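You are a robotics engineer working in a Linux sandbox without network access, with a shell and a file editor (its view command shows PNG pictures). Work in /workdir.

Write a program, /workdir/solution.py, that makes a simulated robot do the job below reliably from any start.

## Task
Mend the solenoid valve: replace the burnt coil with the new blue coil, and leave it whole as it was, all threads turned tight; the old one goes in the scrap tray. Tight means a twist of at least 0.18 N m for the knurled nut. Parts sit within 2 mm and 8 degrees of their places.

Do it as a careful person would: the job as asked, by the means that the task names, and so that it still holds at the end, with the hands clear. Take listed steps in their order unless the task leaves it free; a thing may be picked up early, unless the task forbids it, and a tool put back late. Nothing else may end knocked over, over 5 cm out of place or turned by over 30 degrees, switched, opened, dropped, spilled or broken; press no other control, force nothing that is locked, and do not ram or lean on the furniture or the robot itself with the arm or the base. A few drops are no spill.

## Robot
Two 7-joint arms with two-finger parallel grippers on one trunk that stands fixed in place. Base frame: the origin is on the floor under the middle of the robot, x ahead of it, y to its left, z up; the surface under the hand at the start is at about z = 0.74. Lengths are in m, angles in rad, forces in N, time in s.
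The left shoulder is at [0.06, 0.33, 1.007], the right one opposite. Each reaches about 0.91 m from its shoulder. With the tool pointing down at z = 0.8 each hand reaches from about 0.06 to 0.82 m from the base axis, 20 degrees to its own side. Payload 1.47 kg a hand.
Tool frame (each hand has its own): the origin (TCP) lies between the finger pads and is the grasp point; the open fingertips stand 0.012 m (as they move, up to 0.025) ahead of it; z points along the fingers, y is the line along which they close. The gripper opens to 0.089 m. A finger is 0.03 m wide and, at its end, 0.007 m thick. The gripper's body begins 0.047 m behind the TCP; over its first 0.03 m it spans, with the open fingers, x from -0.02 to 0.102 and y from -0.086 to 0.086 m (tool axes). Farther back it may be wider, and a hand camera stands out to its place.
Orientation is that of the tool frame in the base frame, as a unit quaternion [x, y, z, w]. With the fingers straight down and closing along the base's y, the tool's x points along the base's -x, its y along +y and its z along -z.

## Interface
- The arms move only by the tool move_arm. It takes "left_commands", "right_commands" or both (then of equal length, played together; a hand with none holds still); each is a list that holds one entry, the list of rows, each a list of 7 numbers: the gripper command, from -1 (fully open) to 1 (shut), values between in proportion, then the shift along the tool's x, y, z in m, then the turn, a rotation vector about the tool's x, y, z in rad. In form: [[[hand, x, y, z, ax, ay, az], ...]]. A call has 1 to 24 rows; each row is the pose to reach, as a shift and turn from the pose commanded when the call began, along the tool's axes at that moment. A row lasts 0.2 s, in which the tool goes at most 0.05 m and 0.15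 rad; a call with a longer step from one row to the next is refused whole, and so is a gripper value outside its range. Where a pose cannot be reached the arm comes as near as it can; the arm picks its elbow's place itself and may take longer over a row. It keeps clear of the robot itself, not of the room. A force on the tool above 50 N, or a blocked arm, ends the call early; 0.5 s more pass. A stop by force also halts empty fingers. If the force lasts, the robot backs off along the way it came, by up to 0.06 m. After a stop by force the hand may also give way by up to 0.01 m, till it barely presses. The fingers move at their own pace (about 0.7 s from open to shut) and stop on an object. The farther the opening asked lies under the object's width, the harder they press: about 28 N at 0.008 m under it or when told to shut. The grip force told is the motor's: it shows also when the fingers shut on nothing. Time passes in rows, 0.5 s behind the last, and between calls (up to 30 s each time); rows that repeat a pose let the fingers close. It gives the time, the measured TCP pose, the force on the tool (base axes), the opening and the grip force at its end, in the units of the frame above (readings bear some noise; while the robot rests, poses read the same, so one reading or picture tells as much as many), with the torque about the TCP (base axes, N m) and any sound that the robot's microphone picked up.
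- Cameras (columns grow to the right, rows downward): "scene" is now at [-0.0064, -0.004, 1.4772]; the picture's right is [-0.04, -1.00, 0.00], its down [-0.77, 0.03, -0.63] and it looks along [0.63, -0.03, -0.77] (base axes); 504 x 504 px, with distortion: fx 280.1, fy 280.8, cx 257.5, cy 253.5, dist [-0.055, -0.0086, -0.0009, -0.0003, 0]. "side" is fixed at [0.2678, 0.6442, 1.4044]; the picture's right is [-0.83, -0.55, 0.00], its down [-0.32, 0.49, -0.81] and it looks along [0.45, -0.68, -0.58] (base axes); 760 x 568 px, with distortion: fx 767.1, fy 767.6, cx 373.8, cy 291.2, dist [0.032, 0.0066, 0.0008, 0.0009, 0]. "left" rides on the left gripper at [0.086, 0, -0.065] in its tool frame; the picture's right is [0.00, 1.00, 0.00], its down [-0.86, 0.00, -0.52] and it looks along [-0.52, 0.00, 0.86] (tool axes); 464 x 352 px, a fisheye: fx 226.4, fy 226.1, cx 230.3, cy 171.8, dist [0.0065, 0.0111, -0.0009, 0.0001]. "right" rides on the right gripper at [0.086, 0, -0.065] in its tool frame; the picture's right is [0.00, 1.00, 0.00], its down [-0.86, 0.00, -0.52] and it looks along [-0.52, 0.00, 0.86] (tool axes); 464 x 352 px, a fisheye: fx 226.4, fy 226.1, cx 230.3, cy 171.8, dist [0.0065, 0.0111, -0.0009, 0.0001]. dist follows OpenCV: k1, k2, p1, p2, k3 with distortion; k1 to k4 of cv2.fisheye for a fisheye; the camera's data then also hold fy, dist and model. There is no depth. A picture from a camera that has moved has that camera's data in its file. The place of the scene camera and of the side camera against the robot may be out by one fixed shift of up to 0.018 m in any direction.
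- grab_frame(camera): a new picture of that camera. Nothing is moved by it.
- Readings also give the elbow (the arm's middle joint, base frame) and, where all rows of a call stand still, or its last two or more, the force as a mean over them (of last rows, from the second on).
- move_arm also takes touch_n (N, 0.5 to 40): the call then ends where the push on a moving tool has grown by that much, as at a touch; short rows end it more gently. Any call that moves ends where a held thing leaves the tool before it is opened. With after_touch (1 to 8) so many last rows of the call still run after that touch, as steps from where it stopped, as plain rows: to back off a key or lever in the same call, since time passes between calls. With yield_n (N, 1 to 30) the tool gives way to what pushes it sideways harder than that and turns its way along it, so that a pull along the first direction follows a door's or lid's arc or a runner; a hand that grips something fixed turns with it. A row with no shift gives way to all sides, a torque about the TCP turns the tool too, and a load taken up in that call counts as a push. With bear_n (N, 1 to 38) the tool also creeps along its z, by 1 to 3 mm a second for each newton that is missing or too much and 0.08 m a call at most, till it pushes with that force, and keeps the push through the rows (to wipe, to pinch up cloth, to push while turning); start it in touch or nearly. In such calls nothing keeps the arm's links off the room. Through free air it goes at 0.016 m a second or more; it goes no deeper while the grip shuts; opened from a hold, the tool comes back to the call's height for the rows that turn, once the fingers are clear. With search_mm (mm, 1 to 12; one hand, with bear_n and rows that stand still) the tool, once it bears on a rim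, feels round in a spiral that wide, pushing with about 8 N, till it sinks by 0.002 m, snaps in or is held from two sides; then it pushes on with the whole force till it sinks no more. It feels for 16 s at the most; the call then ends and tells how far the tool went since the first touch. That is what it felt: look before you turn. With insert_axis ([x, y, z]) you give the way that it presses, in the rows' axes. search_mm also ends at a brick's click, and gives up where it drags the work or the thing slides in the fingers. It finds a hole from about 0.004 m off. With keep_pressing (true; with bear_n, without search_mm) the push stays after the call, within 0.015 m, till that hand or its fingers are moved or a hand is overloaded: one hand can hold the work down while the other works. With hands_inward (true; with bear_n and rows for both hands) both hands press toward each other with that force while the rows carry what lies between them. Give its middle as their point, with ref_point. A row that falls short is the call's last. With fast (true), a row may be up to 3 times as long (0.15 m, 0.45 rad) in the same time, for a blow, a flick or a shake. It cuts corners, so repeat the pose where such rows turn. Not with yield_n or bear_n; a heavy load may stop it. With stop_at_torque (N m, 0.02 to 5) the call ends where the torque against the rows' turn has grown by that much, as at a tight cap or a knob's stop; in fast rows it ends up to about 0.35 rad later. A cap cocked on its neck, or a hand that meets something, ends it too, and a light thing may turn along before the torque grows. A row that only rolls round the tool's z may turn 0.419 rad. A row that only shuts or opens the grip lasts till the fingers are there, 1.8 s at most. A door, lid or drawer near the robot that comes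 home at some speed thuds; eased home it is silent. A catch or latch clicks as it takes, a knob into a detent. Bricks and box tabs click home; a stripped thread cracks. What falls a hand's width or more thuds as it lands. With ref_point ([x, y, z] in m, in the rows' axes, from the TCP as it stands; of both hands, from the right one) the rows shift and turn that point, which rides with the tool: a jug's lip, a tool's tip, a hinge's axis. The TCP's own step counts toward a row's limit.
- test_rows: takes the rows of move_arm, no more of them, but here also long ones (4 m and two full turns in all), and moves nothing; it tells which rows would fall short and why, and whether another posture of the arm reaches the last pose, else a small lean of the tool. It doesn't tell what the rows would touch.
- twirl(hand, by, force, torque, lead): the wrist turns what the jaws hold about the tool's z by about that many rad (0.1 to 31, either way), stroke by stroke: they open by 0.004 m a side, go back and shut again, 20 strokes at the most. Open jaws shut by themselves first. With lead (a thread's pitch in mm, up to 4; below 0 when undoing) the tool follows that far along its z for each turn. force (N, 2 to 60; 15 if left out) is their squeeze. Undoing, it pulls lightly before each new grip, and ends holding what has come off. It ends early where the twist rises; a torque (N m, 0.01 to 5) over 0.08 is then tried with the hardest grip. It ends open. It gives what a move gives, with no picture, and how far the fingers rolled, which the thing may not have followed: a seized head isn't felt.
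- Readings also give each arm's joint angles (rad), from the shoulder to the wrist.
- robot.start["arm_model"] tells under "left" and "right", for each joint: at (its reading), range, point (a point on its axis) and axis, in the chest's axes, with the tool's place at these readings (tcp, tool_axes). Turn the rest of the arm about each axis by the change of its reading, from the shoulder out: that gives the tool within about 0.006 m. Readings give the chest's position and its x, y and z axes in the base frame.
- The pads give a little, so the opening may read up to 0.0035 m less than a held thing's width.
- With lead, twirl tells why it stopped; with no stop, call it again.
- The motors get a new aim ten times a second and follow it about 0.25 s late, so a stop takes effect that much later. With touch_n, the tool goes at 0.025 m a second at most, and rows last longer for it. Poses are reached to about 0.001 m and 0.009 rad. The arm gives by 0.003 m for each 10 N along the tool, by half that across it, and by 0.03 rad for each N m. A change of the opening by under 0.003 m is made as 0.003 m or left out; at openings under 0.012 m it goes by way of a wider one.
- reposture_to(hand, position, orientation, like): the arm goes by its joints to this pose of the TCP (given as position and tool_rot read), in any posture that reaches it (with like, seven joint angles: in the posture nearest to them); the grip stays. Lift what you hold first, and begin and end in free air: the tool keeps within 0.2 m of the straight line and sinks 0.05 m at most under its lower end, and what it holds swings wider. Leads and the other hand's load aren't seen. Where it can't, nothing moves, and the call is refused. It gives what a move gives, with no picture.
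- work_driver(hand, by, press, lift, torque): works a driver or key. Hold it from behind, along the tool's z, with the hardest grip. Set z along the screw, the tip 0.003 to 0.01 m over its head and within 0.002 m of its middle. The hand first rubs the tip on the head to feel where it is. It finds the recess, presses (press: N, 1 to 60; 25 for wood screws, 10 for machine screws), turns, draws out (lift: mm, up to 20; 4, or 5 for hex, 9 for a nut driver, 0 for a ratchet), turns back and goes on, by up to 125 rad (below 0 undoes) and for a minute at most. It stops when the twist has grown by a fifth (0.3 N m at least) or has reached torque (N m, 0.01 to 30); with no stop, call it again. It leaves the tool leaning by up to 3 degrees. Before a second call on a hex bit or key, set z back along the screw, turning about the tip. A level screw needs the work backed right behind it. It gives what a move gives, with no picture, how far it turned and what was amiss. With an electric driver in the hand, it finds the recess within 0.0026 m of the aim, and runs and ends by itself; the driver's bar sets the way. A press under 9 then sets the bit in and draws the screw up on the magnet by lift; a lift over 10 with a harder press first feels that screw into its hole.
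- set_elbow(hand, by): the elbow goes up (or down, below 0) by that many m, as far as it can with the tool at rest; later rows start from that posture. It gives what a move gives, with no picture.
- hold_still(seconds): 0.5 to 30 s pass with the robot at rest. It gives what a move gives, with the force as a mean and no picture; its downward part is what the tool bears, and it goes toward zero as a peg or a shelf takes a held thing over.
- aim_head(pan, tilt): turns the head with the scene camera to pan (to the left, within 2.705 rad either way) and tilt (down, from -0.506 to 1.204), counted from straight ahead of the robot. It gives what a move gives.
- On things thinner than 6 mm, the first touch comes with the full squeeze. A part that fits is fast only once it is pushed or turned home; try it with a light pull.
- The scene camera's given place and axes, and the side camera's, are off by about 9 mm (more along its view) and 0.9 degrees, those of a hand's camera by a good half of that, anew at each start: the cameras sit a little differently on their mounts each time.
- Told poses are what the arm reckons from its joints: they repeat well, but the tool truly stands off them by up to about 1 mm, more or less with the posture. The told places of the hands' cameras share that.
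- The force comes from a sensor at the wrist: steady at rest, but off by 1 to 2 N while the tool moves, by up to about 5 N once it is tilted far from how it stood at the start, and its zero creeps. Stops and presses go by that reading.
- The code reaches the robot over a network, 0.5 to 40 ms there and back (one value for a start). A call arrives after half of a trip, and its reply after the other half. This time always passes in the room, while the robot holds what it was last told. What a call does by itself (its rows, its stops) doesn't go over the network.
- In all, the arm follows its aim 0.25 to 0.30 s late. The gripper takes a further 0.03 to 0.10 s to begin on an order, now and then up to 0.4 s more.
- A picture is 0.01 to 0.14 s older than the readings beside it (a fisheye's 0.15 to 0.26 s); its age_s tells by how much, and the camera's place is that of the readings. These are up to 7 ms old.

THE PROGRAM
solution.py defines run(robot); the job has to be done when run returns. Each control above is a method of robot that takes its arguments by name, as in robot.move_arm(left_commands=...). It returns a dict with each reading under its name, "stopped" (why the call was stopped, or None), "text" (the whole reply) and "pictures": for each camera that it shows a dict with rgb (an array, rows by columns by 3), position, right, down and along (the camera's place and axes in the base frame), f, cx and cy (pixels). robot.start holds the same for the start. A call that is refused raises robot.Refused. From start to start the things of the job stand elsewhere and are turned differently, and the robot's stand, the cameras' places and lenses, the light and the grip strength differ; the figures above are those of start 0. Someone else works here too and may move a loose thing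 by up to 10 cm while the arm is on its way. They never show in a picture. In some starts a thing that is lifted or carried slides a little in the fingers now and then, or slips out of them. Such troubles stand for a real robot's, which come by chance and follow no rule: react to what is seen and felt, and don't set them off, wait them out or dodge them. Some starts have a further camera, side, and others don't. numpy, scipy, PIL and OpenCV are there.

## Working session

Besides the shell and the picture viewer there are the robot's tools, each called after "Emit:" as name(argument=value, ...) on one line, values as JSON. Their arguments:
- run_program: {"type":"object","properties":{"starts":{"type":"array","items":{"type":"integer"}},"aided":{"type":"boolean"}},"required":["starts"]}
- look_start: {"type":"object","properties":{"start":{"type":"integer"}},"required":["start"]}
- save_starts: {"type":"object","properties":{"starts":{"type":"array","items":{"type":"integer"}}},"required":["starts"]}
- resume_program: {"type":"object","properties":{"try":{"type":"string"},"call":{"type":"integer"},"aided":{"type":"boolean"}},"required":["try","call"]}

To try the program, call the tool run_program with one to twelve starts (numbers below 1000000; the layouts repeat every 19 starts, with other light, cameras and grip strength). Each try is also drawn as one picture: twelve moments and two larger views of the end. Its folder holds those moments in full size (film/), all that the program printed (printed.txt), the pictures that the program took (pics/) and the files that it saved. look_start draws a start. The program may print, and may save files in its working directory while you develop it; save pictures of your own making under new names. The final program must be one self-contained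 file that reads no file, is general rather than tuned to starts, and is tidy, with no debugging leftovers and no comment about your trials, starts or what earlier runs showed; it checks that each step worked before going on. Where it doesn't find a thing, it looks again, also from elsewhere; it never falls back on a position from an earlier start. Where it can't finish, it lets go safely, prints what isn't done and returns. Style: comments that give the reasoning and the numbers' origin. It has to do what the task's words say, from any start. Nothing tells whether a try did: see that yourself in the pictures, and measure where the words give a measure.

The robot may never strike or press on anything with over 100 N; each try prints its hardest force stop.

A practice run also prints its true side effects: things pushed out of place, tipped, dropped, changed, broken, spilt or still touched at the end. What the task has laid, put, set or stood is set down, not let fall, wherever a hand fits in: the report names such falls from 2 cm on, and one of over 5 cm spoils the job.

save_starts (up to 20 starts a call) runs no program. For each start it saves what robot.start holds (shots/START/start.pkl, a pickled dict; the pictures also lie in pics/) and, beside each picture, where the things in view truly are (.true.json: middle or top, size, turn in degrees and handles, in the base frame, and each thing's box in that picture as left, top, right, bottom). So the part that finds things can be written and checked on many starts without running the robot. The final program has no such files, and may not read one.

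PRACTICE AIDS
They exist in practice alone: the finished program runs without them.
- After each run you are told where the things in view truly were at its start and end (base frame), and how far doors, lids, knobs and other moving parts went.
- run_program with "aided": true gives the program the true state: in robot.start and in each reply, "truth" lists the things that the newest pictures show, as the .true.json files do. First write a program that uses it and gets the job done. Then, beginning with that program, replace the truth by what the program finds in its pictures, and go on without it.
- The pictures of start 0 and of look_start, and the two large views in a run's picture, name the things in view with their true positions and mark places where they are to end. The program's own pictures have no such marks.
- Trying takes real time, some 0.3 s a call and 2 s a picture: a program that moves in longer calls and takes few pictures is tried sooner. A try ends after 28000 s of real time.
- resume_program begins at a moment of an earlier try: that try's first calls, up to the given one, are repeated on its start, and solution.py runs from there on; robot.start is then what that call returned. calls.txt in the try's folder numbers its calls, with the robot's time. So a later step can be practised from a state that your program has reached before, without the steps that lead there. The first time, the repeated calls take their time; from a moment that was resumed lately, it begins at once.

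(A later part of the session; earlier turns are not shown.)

```bash
cd /workdir && wc -l src/*.py && cat src/a_vision.py
```

```text
  282 src/a_vision.py
  187 src/b_motion.py
  653 src/c_job.py
  129 src/d_dev.py
 1251 total
"""Mend the solenoid valve: swap its burnt coil for the new blue one.

The valve has two stems. Each carries a coil and a seal ring; a bridge lies across both and two
knurled nuts hold it down. Nuts, bridge and the burnt coil's ring are laid on the table, the
burnt coil goes into the scrap tray, and all is put back in reverse order around the new coil.

The fits leave about a millimetre, less than the cameras' told places are good for. So each hand
camera is first calibrated on the two nuts, and each part is measured before it is taken and again
in the fingers. Lengths are in m, angles in rad, places in the base frame.
"""
import cv2
import numpy as np
from scipy.ndimage import gaussian_filter1d
from scipy.optimize import least_squares
from scipy.spatial.transform import Rotation

PI = np.pi
DEGREE = PI / 180
UP = np.array([0.0, 0.0, 1.0])

# The valve's measures; heights count from the table.
STEM_GAP = 0.072
BODY_TOP = 0.040
STUD_TOP = 0.100
PITCH = 0.00125  # an M8 thread


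class Mishap(Exception):
    """A step went wrong in a way that a new look and a new try may put right."""


class Stuck(Exception):
    """The job cannot go on."""


def wrap(angle):
    return (angle + PI) % (2 * PI) - PI


def heading(angle):
    return np.array([np.cos(angle), np.sin(angle), 0.0])


def spin(angle):
    return np.c_[heading(angle), heading(angle + PI / 2), UP]


def direction(vector):
    return np.arctan2(vector[1], vector[0])


def apart(a, b):
    """The distance of two places as seen from above."""
    return np.hypot(a[0] - b[0], a[1] - b[1])


def at_height(place, z):
    return np.array([place[0], place[1], z])


# ---------------------------------------------------------------------------------- seeing

# For each colour: the mix of red, green and blue that brings it out and is nil for any grey, and
# its ranges of log(red / green) and log(blue / green), which shading leaves alone.
COLOURS = {
    'brass': ((0, 1, -1), (-0.12, 0.6), (-9, -0.6)),
    'red': ((1, -1, 0), (0.5, 9), (-0.5, 0.4)),
    'blue': ((-0.5, -0.5, 1), (-9, -0.15), (0.35, 9)),
    'green': ((-1, 1, 0), (-9, -0.42), (-9, -0.1)),
    'brown': ((1, 0, -1), (0.12, 0.5), (-0.7, -0.12)),
    'table': ((-1, 1, 0), (-0.33, -0.04), (-0.25, 0.02)),
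}
TABLE_RGB = 100 * np.exp([-0.15, 0, -0.11])  # the table's green under a light that leaves paper white

# The part of the table that is searched and mapped, as a grid of cells.
CELL = 0.0025
GRID = np.dstack(np.meshgrid(np.arange(0.2, 1.0, CELL), np.arange(-0.6, 0.7, CELL), 0.0, indexing='ij'))


def tint(rgb, colour):
    """How much of a colour there is. Gamma is undone, so that blur does not shift an edge."""
    return (rgb / 100) ** 2.2 @ np.float32(COLOURS[colour][0])


def matches(rgb, colour):
    _, reds, blues = COLOURS[colour]
    red, green, blue = np.moveaxis(np.log(rgb + 1), -1, 0)
    lit = rgb.max(-1) > 14  # darker pixels are mostly grain
    return lit & (reds[0] < red - green) & (red - green < reds[1]) & (blues[0] < blue - green) & (blue - green < blues[1])


def white_balance(table_pixels):
    """Gains that undo a camera's colour cast, from pixels that mostly show the table."""
    return np.float32(TABLE_RGB / np.maximum(np.median(table_pixels.reshape(-1, 3), axis=0), 1))


def told_axes(picture):
    return np.c_[picture['right'], picture['down'], picture['along']]


def cells(places):
    """The grid's indices for places."""
    index = np.rint((np.asarray(places)[..., :2] - GRID[0, 0, :2]) / CELL).astype(int)
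    return tuple(np.moveaxis(np.clip(index, 0, np.array(GRID.shape[:2]) - 1), -1, 0))


class Shot:
    """A picture, with the place and axes (right, down, along) of the camera that took it."""

    def __init__(self, picture, gain, position, axes):
        self.lens, self.position, self.axes = picture, np.array(position), axes
        self.rgb = picture['rgb'].astype(np.float32) * gain

    def pixels(self, points):
        x, y, z = np.moveaxis((points - self.position) @ self.axes, -1, 0)
        k = self.lens['dist']
        off_axis = np.hypot(x, y) + 1e-12
        angle = np.arctan2(off_axis, z)
        if self.lens['model'] == 'fisheye':
            scale = angle * np.polyval([*k[3::-1], 1], angle ** 2) / off_axis
            u, v = x * scale, y * scale
        else:
            scale = np.tan(np.minimum(angle, 1.1)) / off_axis  # farther out the lens model folds back
            x, y = x * scale, y * scale
            r2 = x * x + y * y
            scale = np.polyval([k[4], k[1], k[0], 1], r2) + 2 * (k[2] * y + k[3] * x)
            u, v = x * scale + k[3] * r2, y * scale + k[2] * r2
        return np.stack([self.lens['f'] * u + self.lens['cx'], self.lens['fy'] * v + self.lens['cy']], -1)

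    def sample(self, points):
        """The colours seen towards a 2-d array of points; black outside the picture."""
        return cv2.remap(self.rgb, self.pixels(points).astype(np.float32), None, cv2.INTER_LINEAR)

    def onto(self, points, z):
        """Where the lines of sight through the points meet the height z."""
        sight = points - self.position
        return self.position + sight * (z - self.position[2]) / sight[..., 2:]

    def patches(self, colour, z, least):
        """Patches of a colour, taken to lie at height z: (middle, area, direction of the long side)."""
        mask = matches(self.sample(GRID + z * UP), colour).astype(np.uint8)
        mask = cv2.morphologyEx(mask, cv2.MORPH_CLOSE, np.ones((3, 3), np.uint8))
        found = []
        for contour in cv2.findContours(mask.T.copy(), cv2.RETR_EXTERNAL, cv2.CHAIN_APPROX_NONE)[0]:
            area = (cv2.contourArea(contour) + len(contour) / 2) * CELL ** 2
            if area > least:
                middle, sides, angle = cv2.minAreaRect(contour)
                place = at_height(GRID[0, 0, :2] + CELL * np.array(middle), z)
                found.append((place, area, angle * DEGREE + (sides[1] > sides[0]) * PI / 2))
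        return sorted(found, key=lambda patch: -patch[1])


def rim(radius, z, wall=0.0, x=0.0):
    """Edge points of a round top face, or of a hole in it if the radius is negative.

    A row is the point, its level normal away from the material, and how far down the outline
    moves where the wall under the edge faces the camera (0 if the edge itself stays distinct).
    """
    outward = np.array([heading(a) for a in np.arange(48) * PI / 24])
    return np.c_[abs(radius) * outward + [x, 0, z], np.sign(radius) * outward, np.full(48, wall)]


def side(start, end, z, wall, count):
    """Edge points, as in rim, along a straight side that has the material on its left."""
    normal = heading(direction(np.subtract(end, start)) - PI / 2)
    return np.array([[*point, z, *normal, wall] for point in np.linspace(start, end, count)])


class Part:
    """What a kind of part looks like and how it is held. Its foot is the middle of its underside."""

    def __init__(self, colour, edges, height, extent, width, squeeze, tips, period):
        self.colour, self.edges, self.height = colour, np.vstack(edges), height
        self.face = self.edges[0, 2]  # height of the face by which it is found
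        self.extent = extent  # half its length and half its width
        self.width, self.squeeze = width, squeeze  # where it is gripped, and the opening asked there
        self.tips = tips  # height of the fingertips over its foot
        self.period = period  # the turn after which it looks the same; 0 if it is round

    def outline(self, shot, foot, yaw):
        points, normals = foot + self.edges[:, :3] @ spin(yaw).T, self.edges[:, 3:6] @ spin(yaw).T
        facing = np.sum((shot.position - points) * normals, axis=1) > 0
        return points - np.outer(facing * self.edges[:, 6], UP), normals

    def search(self, shot, foot, span, yaws):
        """The best match of the outline within span of foot, to 1 mm: (score, foot, yaw)."""
        z, step = foot[2] + self.face, 0.001
        half = int(1.1 * np.abs(self.edges[:, :2]).max() / step) + 15
        n = int(span / step) + half
        i, j = np.mgrid[-n:n + 1, -n:n + 1]
        rgb = shot.sample(at_height(foot, z) + step * np.dstack([i, j, 0 * i]))
        level, mask = np.maximum(tint(rgb, self.colour), 0), matches(rgb, self.colour).astype(np.float32)
        best = (-np.inf, foot, yaws[0])
        for yaw in yaws:
            points, normals = self.outline(shot, foot, yaw)
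            inner, outer = bands = np.zeros((2, 2 * half + 1, 2 * half + 1), np.float32)
            for band, shift in zip(bands, (-0.0015, 0.0015)):
                index = np.rint((shot.onto(points + shift * normals, z) - foot)[:, :2] / step).astype(int) + half
                np.add.at(band, tuple(np.clip(index, 0, 2 * half).T), 1 / len(index))
            inside, outside, share = (cv2.matchTemplate(image, band, cv2.TM_CCORR)
                                      for image, band in ((level, inner), (level, outer), (mask, inner)))
            score = share * (inside - outside) / (inside + 0.01)
            a, b = np.unravel_index(score.argmax(), score.shape)
            if score[a, b] > best[0]:
                best = (score[a, b], foot + step * np.array([a + half - n, b + half - n, 0]), yaw)
        return best

    def refine(self, shot, foot, yaw, slack):
        """Fits the outline to the picture's edges: (share of it that fits, foot, yaw).

        The height may change by about slack; only the part's size in the picture tells it.
        """
        steps, rows = np.linspace(-0.003, 0.003, 61), np.arange(len(self.edges))
        z, swell = foot[2], 0.0  # sharpening and glare move all edges outward or inward alike
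        for reach in (0.0015, 0.001, 0.0007, 0.0007):
            points, normals = self.outline(shot, foot, yaw)
            rgb = shot.sample(points[:, None] + normals[:, None] * (steps + swell)[:, None])
            level = tint(rgb, self.colour)
            fall = -gaussian_filter1d(level, 3, axis=1, order=1)
            edge = np.argmax(fall * np.exp(-(steps / reach) ** 2 / 8), axis=1)
            inner, outer = (rows, np.maximum(edge - 12, 0)), (rows, np.minimum(edge + 12, 60))
            contrast = (level[inner] - level[outer]) / max(np.median(level[:, 15]), 0.005)
            distinct = matches(rgb[inner], self.colour) * np.clip(2 * contrast, 0, 1)
            # How far each edge point moves along its normal with x, y, z, yaw and swell.
            slant = (points - shot.position) / (shot.position[2] - points[:, 2:])
            effect = np.c_[normals[:, :2], np.sum(normals * slant, axis=1), np.cross(points - foot, normals)[:, 2], 1 + 0 * rows]
            stiffness = np.array([0.01, 0.01, 0.0005 / slack, 0.0003, 1]) ** 2
            pull = stiffness * [0, 0, foot[2] - z, 0, swell]
            change = np.zeros(5)
            for _ in range(6):
                weight = distinct / (1 + (2 * (steps[edge] - effect @ change) / reach) ** 2) ** 2
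                change = np.linalg.solve(effect.T * weight @ effect + np.diag(stiffness), effect.T * weight @ steps[edge] - pull)
            foot, yaw, swell = foot + change[:3], yaw + change[3], swell + change[4]
        return weight.mean(), foot, yaw

    def measure(self, shot, foot, yaw, span, swing=0.0, slack=1e-6):
        """(foot, yaw) of such a part within span and swing of a guess, or None if there is none."""
        count = int(min(swing, self.period / 2) / (4 * DEGREE))
        score, foot, yaw = self.search(shot, foot, span, yaw + 4 * DEGREE * np.arange(-count, count + 1))
        share, foot, yaw = self.refine(shot, foot, yaw, slack)
        return (foot, yaw) if score > 0.3 and share > 0.2 else None


def coil(colour):
    """A coil is 39 mm across, less the chamfer of its top; its connector points along its own x."""
    connector = [side((0.021, -0.008), (0.031, -0.008), 0.019, 0.017, 12), side((0.031, 0.008), (0.021, 0.008), 0.019, 0.017, 12),
                 side((0.0325, -0.006), (0.0325, 0.006), 0.019, 0.017, 8)]
    return Part(colour, [rim(0.0184, 0.042), rim(-0.0074, 0.042), *connector], 0.042, (0.02, 0.02), 0.039, 0.030, 0.024, 2 * PI)


def bridge_edges():
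    """The plate is 112 by 34 mm; the handle hides the middle of its long sides."""
    half = [rim(-0.005, 0.005, x=STEM_GAP / 2), side((0.018, -0.017), (0.048, -0.017), 0.005, 0.005, 12),
            side((0.056, -0.009), (0.056, 0.009), 0.005, 0.005, 12), side((0.048, 0.017), (0.018, 0.017), 0.005, 0.005, 12)]
    return half + [edges * [-1, -1, 1, -1, -1, 1, 1] for edges in half]


# The jaws press hardest from 8 mm under a part's width; the rubber ring is taken more lightly.
NUT = Part('brass', [rim(0.0135, 0.016), rim(-0.0046, 0.016)], 0.016, (0.014, 0.014), 0.028, 0.020, 0.003, 0)
RING = Part('green', [rim(0.0135, 0.005, 0.004), rim(-0.007, 0.005)], 0.005, (0.014, 0.014), 0.028, 0.0255, 0.0008, 0)
BRIDGE = Part('red', bridge_edges(), 0.023, (0.056, 0.017), 0.014, 0.004, 0.008, PI)
NEW_COIL, OLD_COIL = coil('blue'), coil('brown')

# The stack on a stem, from the body up.
RING_SEAT = BODY_TOP + NEW_COIL.height
BRIDGE_SEAT = RING_SEAT + RING.height
NUT_SEAT = BRIDGE_SEAT + BRIDGE.face
NUT_TOP = NUT_SEAT + NUT.height


def find_nuts(shot, z):
    """The tops, at height z, of two brass patches a stem gap apart with red between them.

    The leaflet's drawings of the valve are smaller than life, so they do not pass.
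    """
    patches = [place for place, area, _ in shot.patches('brass', z, 0.0002) if area < 0.0015]
    for k, a in enumerate(patches):
        for b in patches[:k]:
            between = np.linspace(a, b, 21)[None, 7:14]
            if abs(apart(a, b) - STEM_GAP) < 0.012 and matches(shot.sample(between), 'red').mean() > 0.5:
                return np.array(sorted([a, b], key=lambda place: place[1]))
    return None
```

```bash
cd /workdir && cat src/b_motion.py src/d_dev.py src/build.sh dev/lg.sh
```

```text
# ---------------------------------------------------------------------------------- moving

WIDEST = 0.089
REACH = 0.638  # of Arm.stretch; the elbow is straight at 0.649


def hand_axes(yaw, tilt=0.0):
    """The tool's axes with the fingers down. At yaw 0 they close along y, the camera towards the
    robot; tilt leans them about the line along which they close."""
    return Rotation.from_euler('ZY', [yaw, PI + tilt]).as_matrix()


def fingertips(opening):
    """How far the tips stand ahead of the TCP: 12 mm when open, 25 mm at most, on 55 mm links."""
    return np.sqrt(0.055 ** 2 - (opening / 2 - 0.009) ** 2) - 0.030


def hand_underside(opening):
    """Points, in the tool's axes, of the fingers, their links and the gripper's body with its camera."""
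    def sheet(xs, ys, z):
        return [(x, y * sign, z) for x in xs for y in ys for sign in (-1, 1)]

    tip, inner, across = fingertips(opening), opening / 2, np.linspace(-0.015, 0.015, 5)
    return np.array(sheet(across, (inner, inner + 0.007), tip) + sheet(across, [inner + 0.013], tip - 0.012)
                    + sheet(across, inner + np.linspace(0.015, 0.035, 4), tip - 0.04)
                    + sheet(np.linspace(-0.02, 0.102, 16), np.linspace(0.004, 0.086, 11), -0.047))


class Arm:
    """One arm with its camera. Rows count from the commanded pose, so that pose is kept here."""

    def __init__(self, robot, side):
        self.robot, self.side, self.reading = robot, side, robot.start
        self.inward = -1 if side == 'left' else 1
        self.shoulder = np.array(robot.start['chest position']) + robot.start['arm_model'][side]['point'][0]
        self.opening, self.held, self.parked = WIDEST, None, False
        self.gain, self.stems = None, None
        picture = robot.start['pictures'][side]
        # The camera's place from the TCP and the turn to add to its told axes, both in those axes.
        self.told_mount = np.r_[told_axes(picture).T @ (picture['position'] - self.read('position')), 0, 0, 0]
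        self.mount = self.told_mount
        self.rebase()

    def read(self, name):
        return np.array(self.reading[f'{self.side}_{name}'])

    def rebase(self):
        """Takes the measured pose for the commanded one."""
        self.place, self.axes = self.read('position'), Rotation.from_quat(self.read('tool_rot')).as_matrix()
        by_wrist = self.bearing(self.place) + PI - self.inward * self.read('joint angles')[6]
        self.yaw = by_wrist + wrap(direction(self.axes[:, 1]) - PI / 2 - by_wrist)
        self.tilt = np.arctan2(self.axes[2, 0], -self.axes[2, 2])

    def bearing(self, place):
        return direction(place - self.shoulder)

    def roll(self, place, yaw):
        """Yaw counted from the arm's own plane. The wrist's stop lies within 25 degrees of 0."""
        return (yaw - self.bearing(place)) % (2 * PI)

    def awkwardness(self, place, yaw):
        """0 with the camera on the inner side of the arm, where the posture is easiest."""
        return abs(self.roll(place, yaw) - PI - self.inward * PI / 2)

    def stretch(self, place, yaw=0.0, tilt=0.0):
        """From shoulder to wrist, which lies 0.247 behind the TCP and 0.076 off the fingers' line."""
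        along = hand_axes(yaw, tilt)[:, 2]
        span = place - 0.247 * along - self.shoulder
        return np.hypot(span @ along, np.linalg.norm(span - (span @ along) * along) - 0.076)

    def reaches(self, place, yaw, tilt=0.0):
        return 0.25 < self.stretch(place, yaw, tilt) <= REACH and abs(self.roll(place, yaw) - PI) <= 141 * DEGREE

    def within_reach(self, place, yaw=0.0, tilt=0.0):
        """The place itself, or the nearest one at its height that the arm reaches."""
        back = -0.002 * heading(self.bearing(place))
        for _ in range(300):
            if self.stretch(place, yaw, tilt) <= REACH:
                break
            place = place + back
        return place

    def play(self, poses, **options):
        """Runs through poses (opening, place, yaw, tilt); True if a touch or twist asked for ended it."""
        rows = []
        for opening, place, yaw, tilt in poses:
            turn = Rotation.from_matrix(self.axes.T @ hand_axes(yaw, tilt)).as_rotvec()
            rows.append(np.r_[np.clip(1 - 2 * opening / WIDEST, -1, 1), (place - self.place) @ self.axes, turn].tolist())
        self.reading = self.robot.move_arm(**{f'{self.side}_commands': [rows]}, **options)
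        self.opening, self.place, self.yaw, self.tilt = poses[-1]
        self.axes, self.parked = hand_axes(self.yaw, self.tilt), False
        stopped = self.reading['stopped']
        if stopped or 'bear_n' in options:
            self.rebase()
        if self.held and self.read('grip_width') < self.held.width - 0.0015:
            thing, self.held = self.held, None
            thing.seated, thing.astray = False, True
            raise Mishap(f'the {thing.name} slipped out of the fingers')
        if stopped and not options:
            raise Mishap(f'the {self.side} arm was stopped: {stopped}')
        return bool(stopped)

    def move(self, place, yaw=None, tilt=None, rest=0, sweep=0.135, **options):
        """Goes straight to a pose, in rows of at most 40 mm and sweep rad, and stays there for rest rows."""
        start = np.r_[self.place, self.yaw, self.tilt]
        way = np.r_[place, self.yaw if yaw is None else yaw, self.tilt if tilt is None else tilt] - start
        count = int(max(np.linalg.norm(way[:3]) / 0.04, np.linalg.norm(way[3:]) / sweep)) + 1
        steps = [start + way * min(k / count, 1) for k in range(1, count + rest + 1)]
        poses = [(self.opening, step[:3], step[3], step[4]) for step in steps]
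        return any(self.play(poses[k:k + 24], **options) for k in range(0, len(poses), 24))

    def settle(self, place, yaw=None):
        """Goes to a pose and takes out what play in the joints and long ways have left: to 0.3 mm."""
        yaw, tilt = self.yaw if yaw is None else yaw, self.tilt
        tilt = tilt if abs(tilt) > 0.04 else 0.0
        for _ in range(4):
            self.move(place, yaw, tilt, rest=2)
            self.rebase()
            if np.linalg.norm(self.place - place) < 0.0003 and np.hypot(self.yaw - yaw, self.tilt - tilt) < 0.005:
                return
        if np.linalg.norm(self.place - place) > 0.002:
            raise Mishap(f'the {self.side} arm fell short')

    def rise(self, by, force):
        """Moves straight up (or down) until it feels that force; True if it did."""
        return self.move(self.place + by * UP, touch_n=force)

    def grip(self, opening):
        self.play([(opening, self.place, self.yaw, self.tilt)])

    def park(self):
        """Goes high and to its own side, out of the scene camera's view. The elbow is brought up
        into the arm's plane: only from there does the first joint allow the whole table."""
        place = at_height(self.shoulder + [0.39, -0.02 * self.inward, 0], 1.06)
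        axes = hand_axes(self.bearing(place) + PI + self.inward * PI / 2)
        self.reading = self.robot.reposture_to(hand=self.side, position=place.tolist(), orientation=Rotation.from_matrix(axes).as_quat().tolist(),
                                               like=[-0.05, -0.30, 0, 2.08, 0, 1.36, -PI / 2])
        self.rebase()
        self.parked = True

    def snap(self):
        """A picture and the TCP's place. Two still rows outlast the picture's age."""
        self.move(self.place, rest=1)
        picture = self.robot.grab_frame(camera=self.side)['pictures'][self.side]
        if self.gain is None:
            self.gain = white_balance(picture['rgb'][20:150, 60:-60])
        return picture, self.read('position')

    def camera(self, picture, place, mount):
        axes = told_axes(picture)
        return place + axes @ mount[:3], axes @ Rotation.from_rotvec(mount[3:]).as_matrix()

    def shot(self, picture, place):
        return Shot(picture, self.gain, *self.camera(picture, place, self.mount))

    def look(self):
        return self.shot(*self.snap())

    def calibrate(self, snaps, z):
        """Fits the camera's mount and the stems' places so that all pictures show the nuts' tops,
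        at height z, on the stems. Returns the number of sightings that agree to 1 mm."""
        sightings = []
        for picture, place in snaps:
            shot = self.shot(picture, place)
            for k, stem in enumerate(self.stems):
                seen = NUT.measure(shot, at_height(stem, z - NUT.height), 0.0, 0.025)
                if seen:
                    sightings.append((picture, place, k, (seen[0] + NUT.height * UP - shot.position) @ shot.axes))

        def misses(unknowns):
            found = []
            for picture, place, k, sight in sightings:
                position, axes = self.camera(picture, place, unknowns[:6])
                sight = axes @ sight
                found.append((position + sight * (z - position[2]) / sight[2])[:2] - unknowns[6:].reshape(2, 2)[k])
            return np.reshape(found, (-1, 2))

        def residuals(unknowns):
            # Each term is divided by its likely error; the mount's is the one the maker states.
            return np.r_[misses(unknowns).ravel() / 0.0003, (unknowns[:6] - self.told_mount) / np.repeat([0.006, 0.01], 3),
                         (apart(unknowns[6:8], unknowns[8:]) - STEM_GAP) / 0.0002]

        best = least_squares(residuals, np.r_[self.mount, self.stems[:, :2].ravel()], loss='soft_l1', x_scale=0.001).x
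        self.mount, self.stems = best[:6], np.c_[best[6:].reshape(2, 2), [0, 0]]
        return np.sum(np.linalg.norm(misses(best), axis=1) < 0.001)


# ===== development logging (not part of the final program)
import functools, pickle, traceback
_F = open('dev.txt', 'w', buffering=1)
_state = dict(depth=0, truth={}, n=0, clock=0)
np.set_printoptions(precision=4, suppress=True, linewidth=250)
def _s(x):
    if isinstance(x, Arm): return x.side[0].upper()
    if isinstance(x, Thing): return x.name
    if isinstance(x, (Shot, dict)): return type(x).__name__
    if isinstance(x, (list, tuple)): return '(' + ' '.join(map(_s, x[:6])) + ')'
    if isinstance(x, np.ndarray): return str(x.ravel()[:6])
    if isinstance(x, (float, np.floating)): return '%.4f' % x
    if callable(x): return 'fn'
    return str(x)
def _log(*a): print(' ' * _state['depth'] + ' '.join(map(str, a)), file=_F)
def _trace(cls, name, after=None):
    f = getattr(cls, name)
    @functools.wraps(f)
    def g(self, *a, **k):
        _log(f"[{_state['n']} t{_state['clock']:.0f}]", name, *map(_s, a), *[f'{x}={_s(y)}' for x, y in k.items()])
        _state['depth'] += 1
        try:
            r = f(self, *a, **k)
            if r is not None or after: _log('->', _s(r), after(self, *a) if after else '')
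            return r
        except (Mishap, Stuck) as e:
            if not hasattr(e, 'told'): _log('!!', type(e).__name__, e); e.told = 1
            raise
        finally: _state['depth'] -= 1
    setattr(cls, name, g)
def _truth(thing):
    key = {'nut': 'knurled nut', 'bridge': 'clamp bridge', 'seal ring': 'ring', 'burnt coil': 'burnt coil', 'new coil': 'blue coil'}[thing.name]
    return ' T ' + '; '.join(f"{t['centre']} {t['yaw']} {t.get('tilt')}" for t in _state['truth'] or [] if key in t['name'])
for _n in 'survey learn_camera find_tray find_new_coil locate fetch take put_aside set_down fit unscrew run_down tighten remove scrap install install_nut back_off plan lift let_go overview reach_for'.split() + EXTRA_TRACE:
    _trace(Job, _n)
_trace(Job, 'feel_height', lambda j, a: j.table)
_trace(Job, 'map_valve', lambda j, *a: (j.burnt, j.facing, [(a.side, a.stems[:, :2].ravel(), a.mount - a.told_mount) for a in j.arms]))
_trace(Job, 'inspect', lambda j, t, *a: f'{t.foot} {np.degrees(t.yaw):.1f}' + _truth(t))
_trace(Job, 'hold', lambda j, a, t: f"w {t.width} f {a.read('finger_force')}")
def _trueoff(a):
    t = a.held
    key = {'nut': 'knurled nut', 'bridge': 'clamp bridge', 'seal ring': 'ring', 'burnt coil': 'burnt coil', 'new coil': 'blue coil'}[t.name]
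    c = [x for x in _state['truth'] or [] if key in x['name']]
    if not c: return ''
    x = min(c, key=lambda x: np.linalg.norm(np.array(x['centre']) - a.place))
    f = np.array(x['centre']) - t.part.height / 2 * UP - ('coil' in key) * 0.0065 * heading(np.radians(x['yaw'] - 90))
    return f" TRUE {np.round((f - a.place) @ a.axes * 1000, 1)} yaw {wrap(np.radians(x['yaw'] - 90 * ('coil' in key)) - a.yaw) / DEGREE:.1f} tilt {x['tilt']}"
_trace(Job, 'measure_held', lambda j, a, *r: f'HELD {a.held.name} {np.round(a.held.offset * 1000, 1)} tw {wrap(a.held.twist) / DEGREE:.1f}' + _trueoff(a))
_trace(Arm, 'rise', lambda a, *r: f"{a.read('position')} F {a.read('ft_force')} q2 {a.read('joint angles')[2]}")
_refine, _search = Part.refine, Part.search
def _r(self, *a):
    r = _refine(self, *a); _state['q'] = r[0]; return r
def _se(self, *a):
    r = _search(self, *a); _state['s'] = r[0]; return r
Part.refine, Part.search = _r, _se
_measure = Part.measure
_shots = []
def _m(self, shot, *a, **k):
    r = _measure(self, shot, *a, **k)
    if _state.get('cal') is None:
        _log('m', self.colour, 'pic', _state.get('pic'), _s(a), '-> %.2f %.2f' % (_state['s'], _state['q']), _s(r))
        _shots.append(dict(colour=self.colour, n=_state.get('pic'), lens=shot.lens, gain=(shot.rgb.sum((0, 1)) / shot.lens['rgb'].sum((0, 1))), position=shot.position, axes=shot.axes, args=a, result=r, truth=_state['truth'], by=[f.name for f in traceback.extract_stack() if f.name != 'g'][-2]))
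    return r
Part.measure = _m
_cal = Arm.calibrate
def _c(self, *a):
    _state['cal'] = 1
    r = _cal(self, *a); _state['cal'] = None
    _log('cal', len(a[0]), r); return r
Arm.calibrate = _c
class _Proxy:
    def __init__(s, robot): s._r = robot; s.start = robot.start; s.Refused = robot.Refused
    def __getattr__(s, name):
        def call(**k):
            _state['n'] += 1
            try: r = getattr(s._r, name)(**k)
            except s.Refused as e:
                _log('REFUSED', name, e); raise
            _state['clock'] = r.get('clock', _state['clock'])
            if name == 'grab_frame': _state['truth'] = r.get('truth'); _state['pic'] = _state['n']
            if r.get('stopped') and 'touch' not in r['stopped'] and 'push' not in r['stopped']: _log('STOP', _state['n'], r['stopped'][:110])
            for line in r.get('text', '').split('\n'):
                if any(w in line for w in ('sound', 'heard', 'thud', 'crack', 'click', 'short')): _log('TEXT', _state['n'], line[:160])
            return r
        return call
_attempt = Job.attempt
def _a(self, step, *a):
    robot = self.robot
    for o in (self, *self.arms): o.robot = None
    state = dict(self.__dict__)
    def plain(o):
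        if isinstance(o, (Arm, Thing)): return (type(o).__name__, {k: plain(v) for k, v in o.__dict__.items() if k != 'reading'})
        if isinstance(o, Part): return ('Part', [k for k, v in globals().items() if v is o][0])
        if isinstance(o, list): return [plain(x) for x in o]
        return o
    _state['step'] = _state.get('step', -1) + 1
    if hasattr(self, 'new_coil') and not any(a.held for a in self.arms):
        pickle.dump(dict(step=_state['step'], state={k: plain(v) for k, v in state.items()}), open(f"state_{_state['n']}.pkl", 'wb'))
    for o in (self, *self.arms): o.robot = robot
    _log('STEP', _state['step'], 'at call', _state['n'])
    return _attempt(self, step, *a)
Job.attempt = _a
def _resume(path):
    saved = pickle.load(open(path, 'rb'))
    def init(self, robot):
        def full(o):
            if isinstance(o, list): return [full(x) for x in o]
            if isinstance(o, tuple) and isinstance(o[0], str):
                if o[0] == 'Part': return globals()[o[1]]
                x = object.__new__(globals()[o[0]]); x.__dict__.update({k: full(v) for k, v in o[1].items()}); return x
            return o
        self.__dict__.update({k: full(v) for k, v in saved['state'].items()})
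        self.things = [*self.nuts, self.bridge, self.ring, self.old_coil, self.new_coil]
        self.robot = robot
        reading = robot.hold_still(seconds=0.5)
        for a in self.arms: a.robot, a.reading = robot, reading; a.rebase()
    Job.__init__ = init
    steps = Job.steps
    Job.steps = lambda self: steps(self)[saved['step']:]
    _state['step'] = saved['step'] - 1
_run = run
def run(robot):
    try: _run(_Proxy(robot))
    except Exception:
        _log(traceback.format_exc()); raise
    finally:
        pickle.dump(_shots, open('shots.pkl', 'wb'))
#!/bin/bash
cd /workdir/src
if [ "$1" = final ]; then cat a_vision.py b_motion.py c_job.py > ../solution.py
else (cat a_vision.py b_motion.py c_job.py; echo "EXTRA_TRACE = '$EXTRA'.split()"; cat d_dev.py $1) > ../solution.py; fi
python3 -m pyflakes ../solution.py 2>/dev/null; python3 -c "import ast;ast.parse(open('/workdir/solution.py').read())"; wc -l ../solution.py
#!/bin/bash
# compact view of a dev log
f=$1; shift
grep -v -e ' cal ' -e '\] plan' -e '\] lift' -e 'force on the tool changed' -e '\] let_go' -e '-> Shot' -e '\] take' -e '-> True $' -e '-> ((dict' -e '-> [LR] $' $f | sed -e 's/  */ /g' -e 's/0\.\([0-9]\)/.\1/g' -e 's/^ //' | awk '/^->/{printf " %s",$0; next} {printf "\n%s",$0}' | cut -c1-${W:-230}
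```

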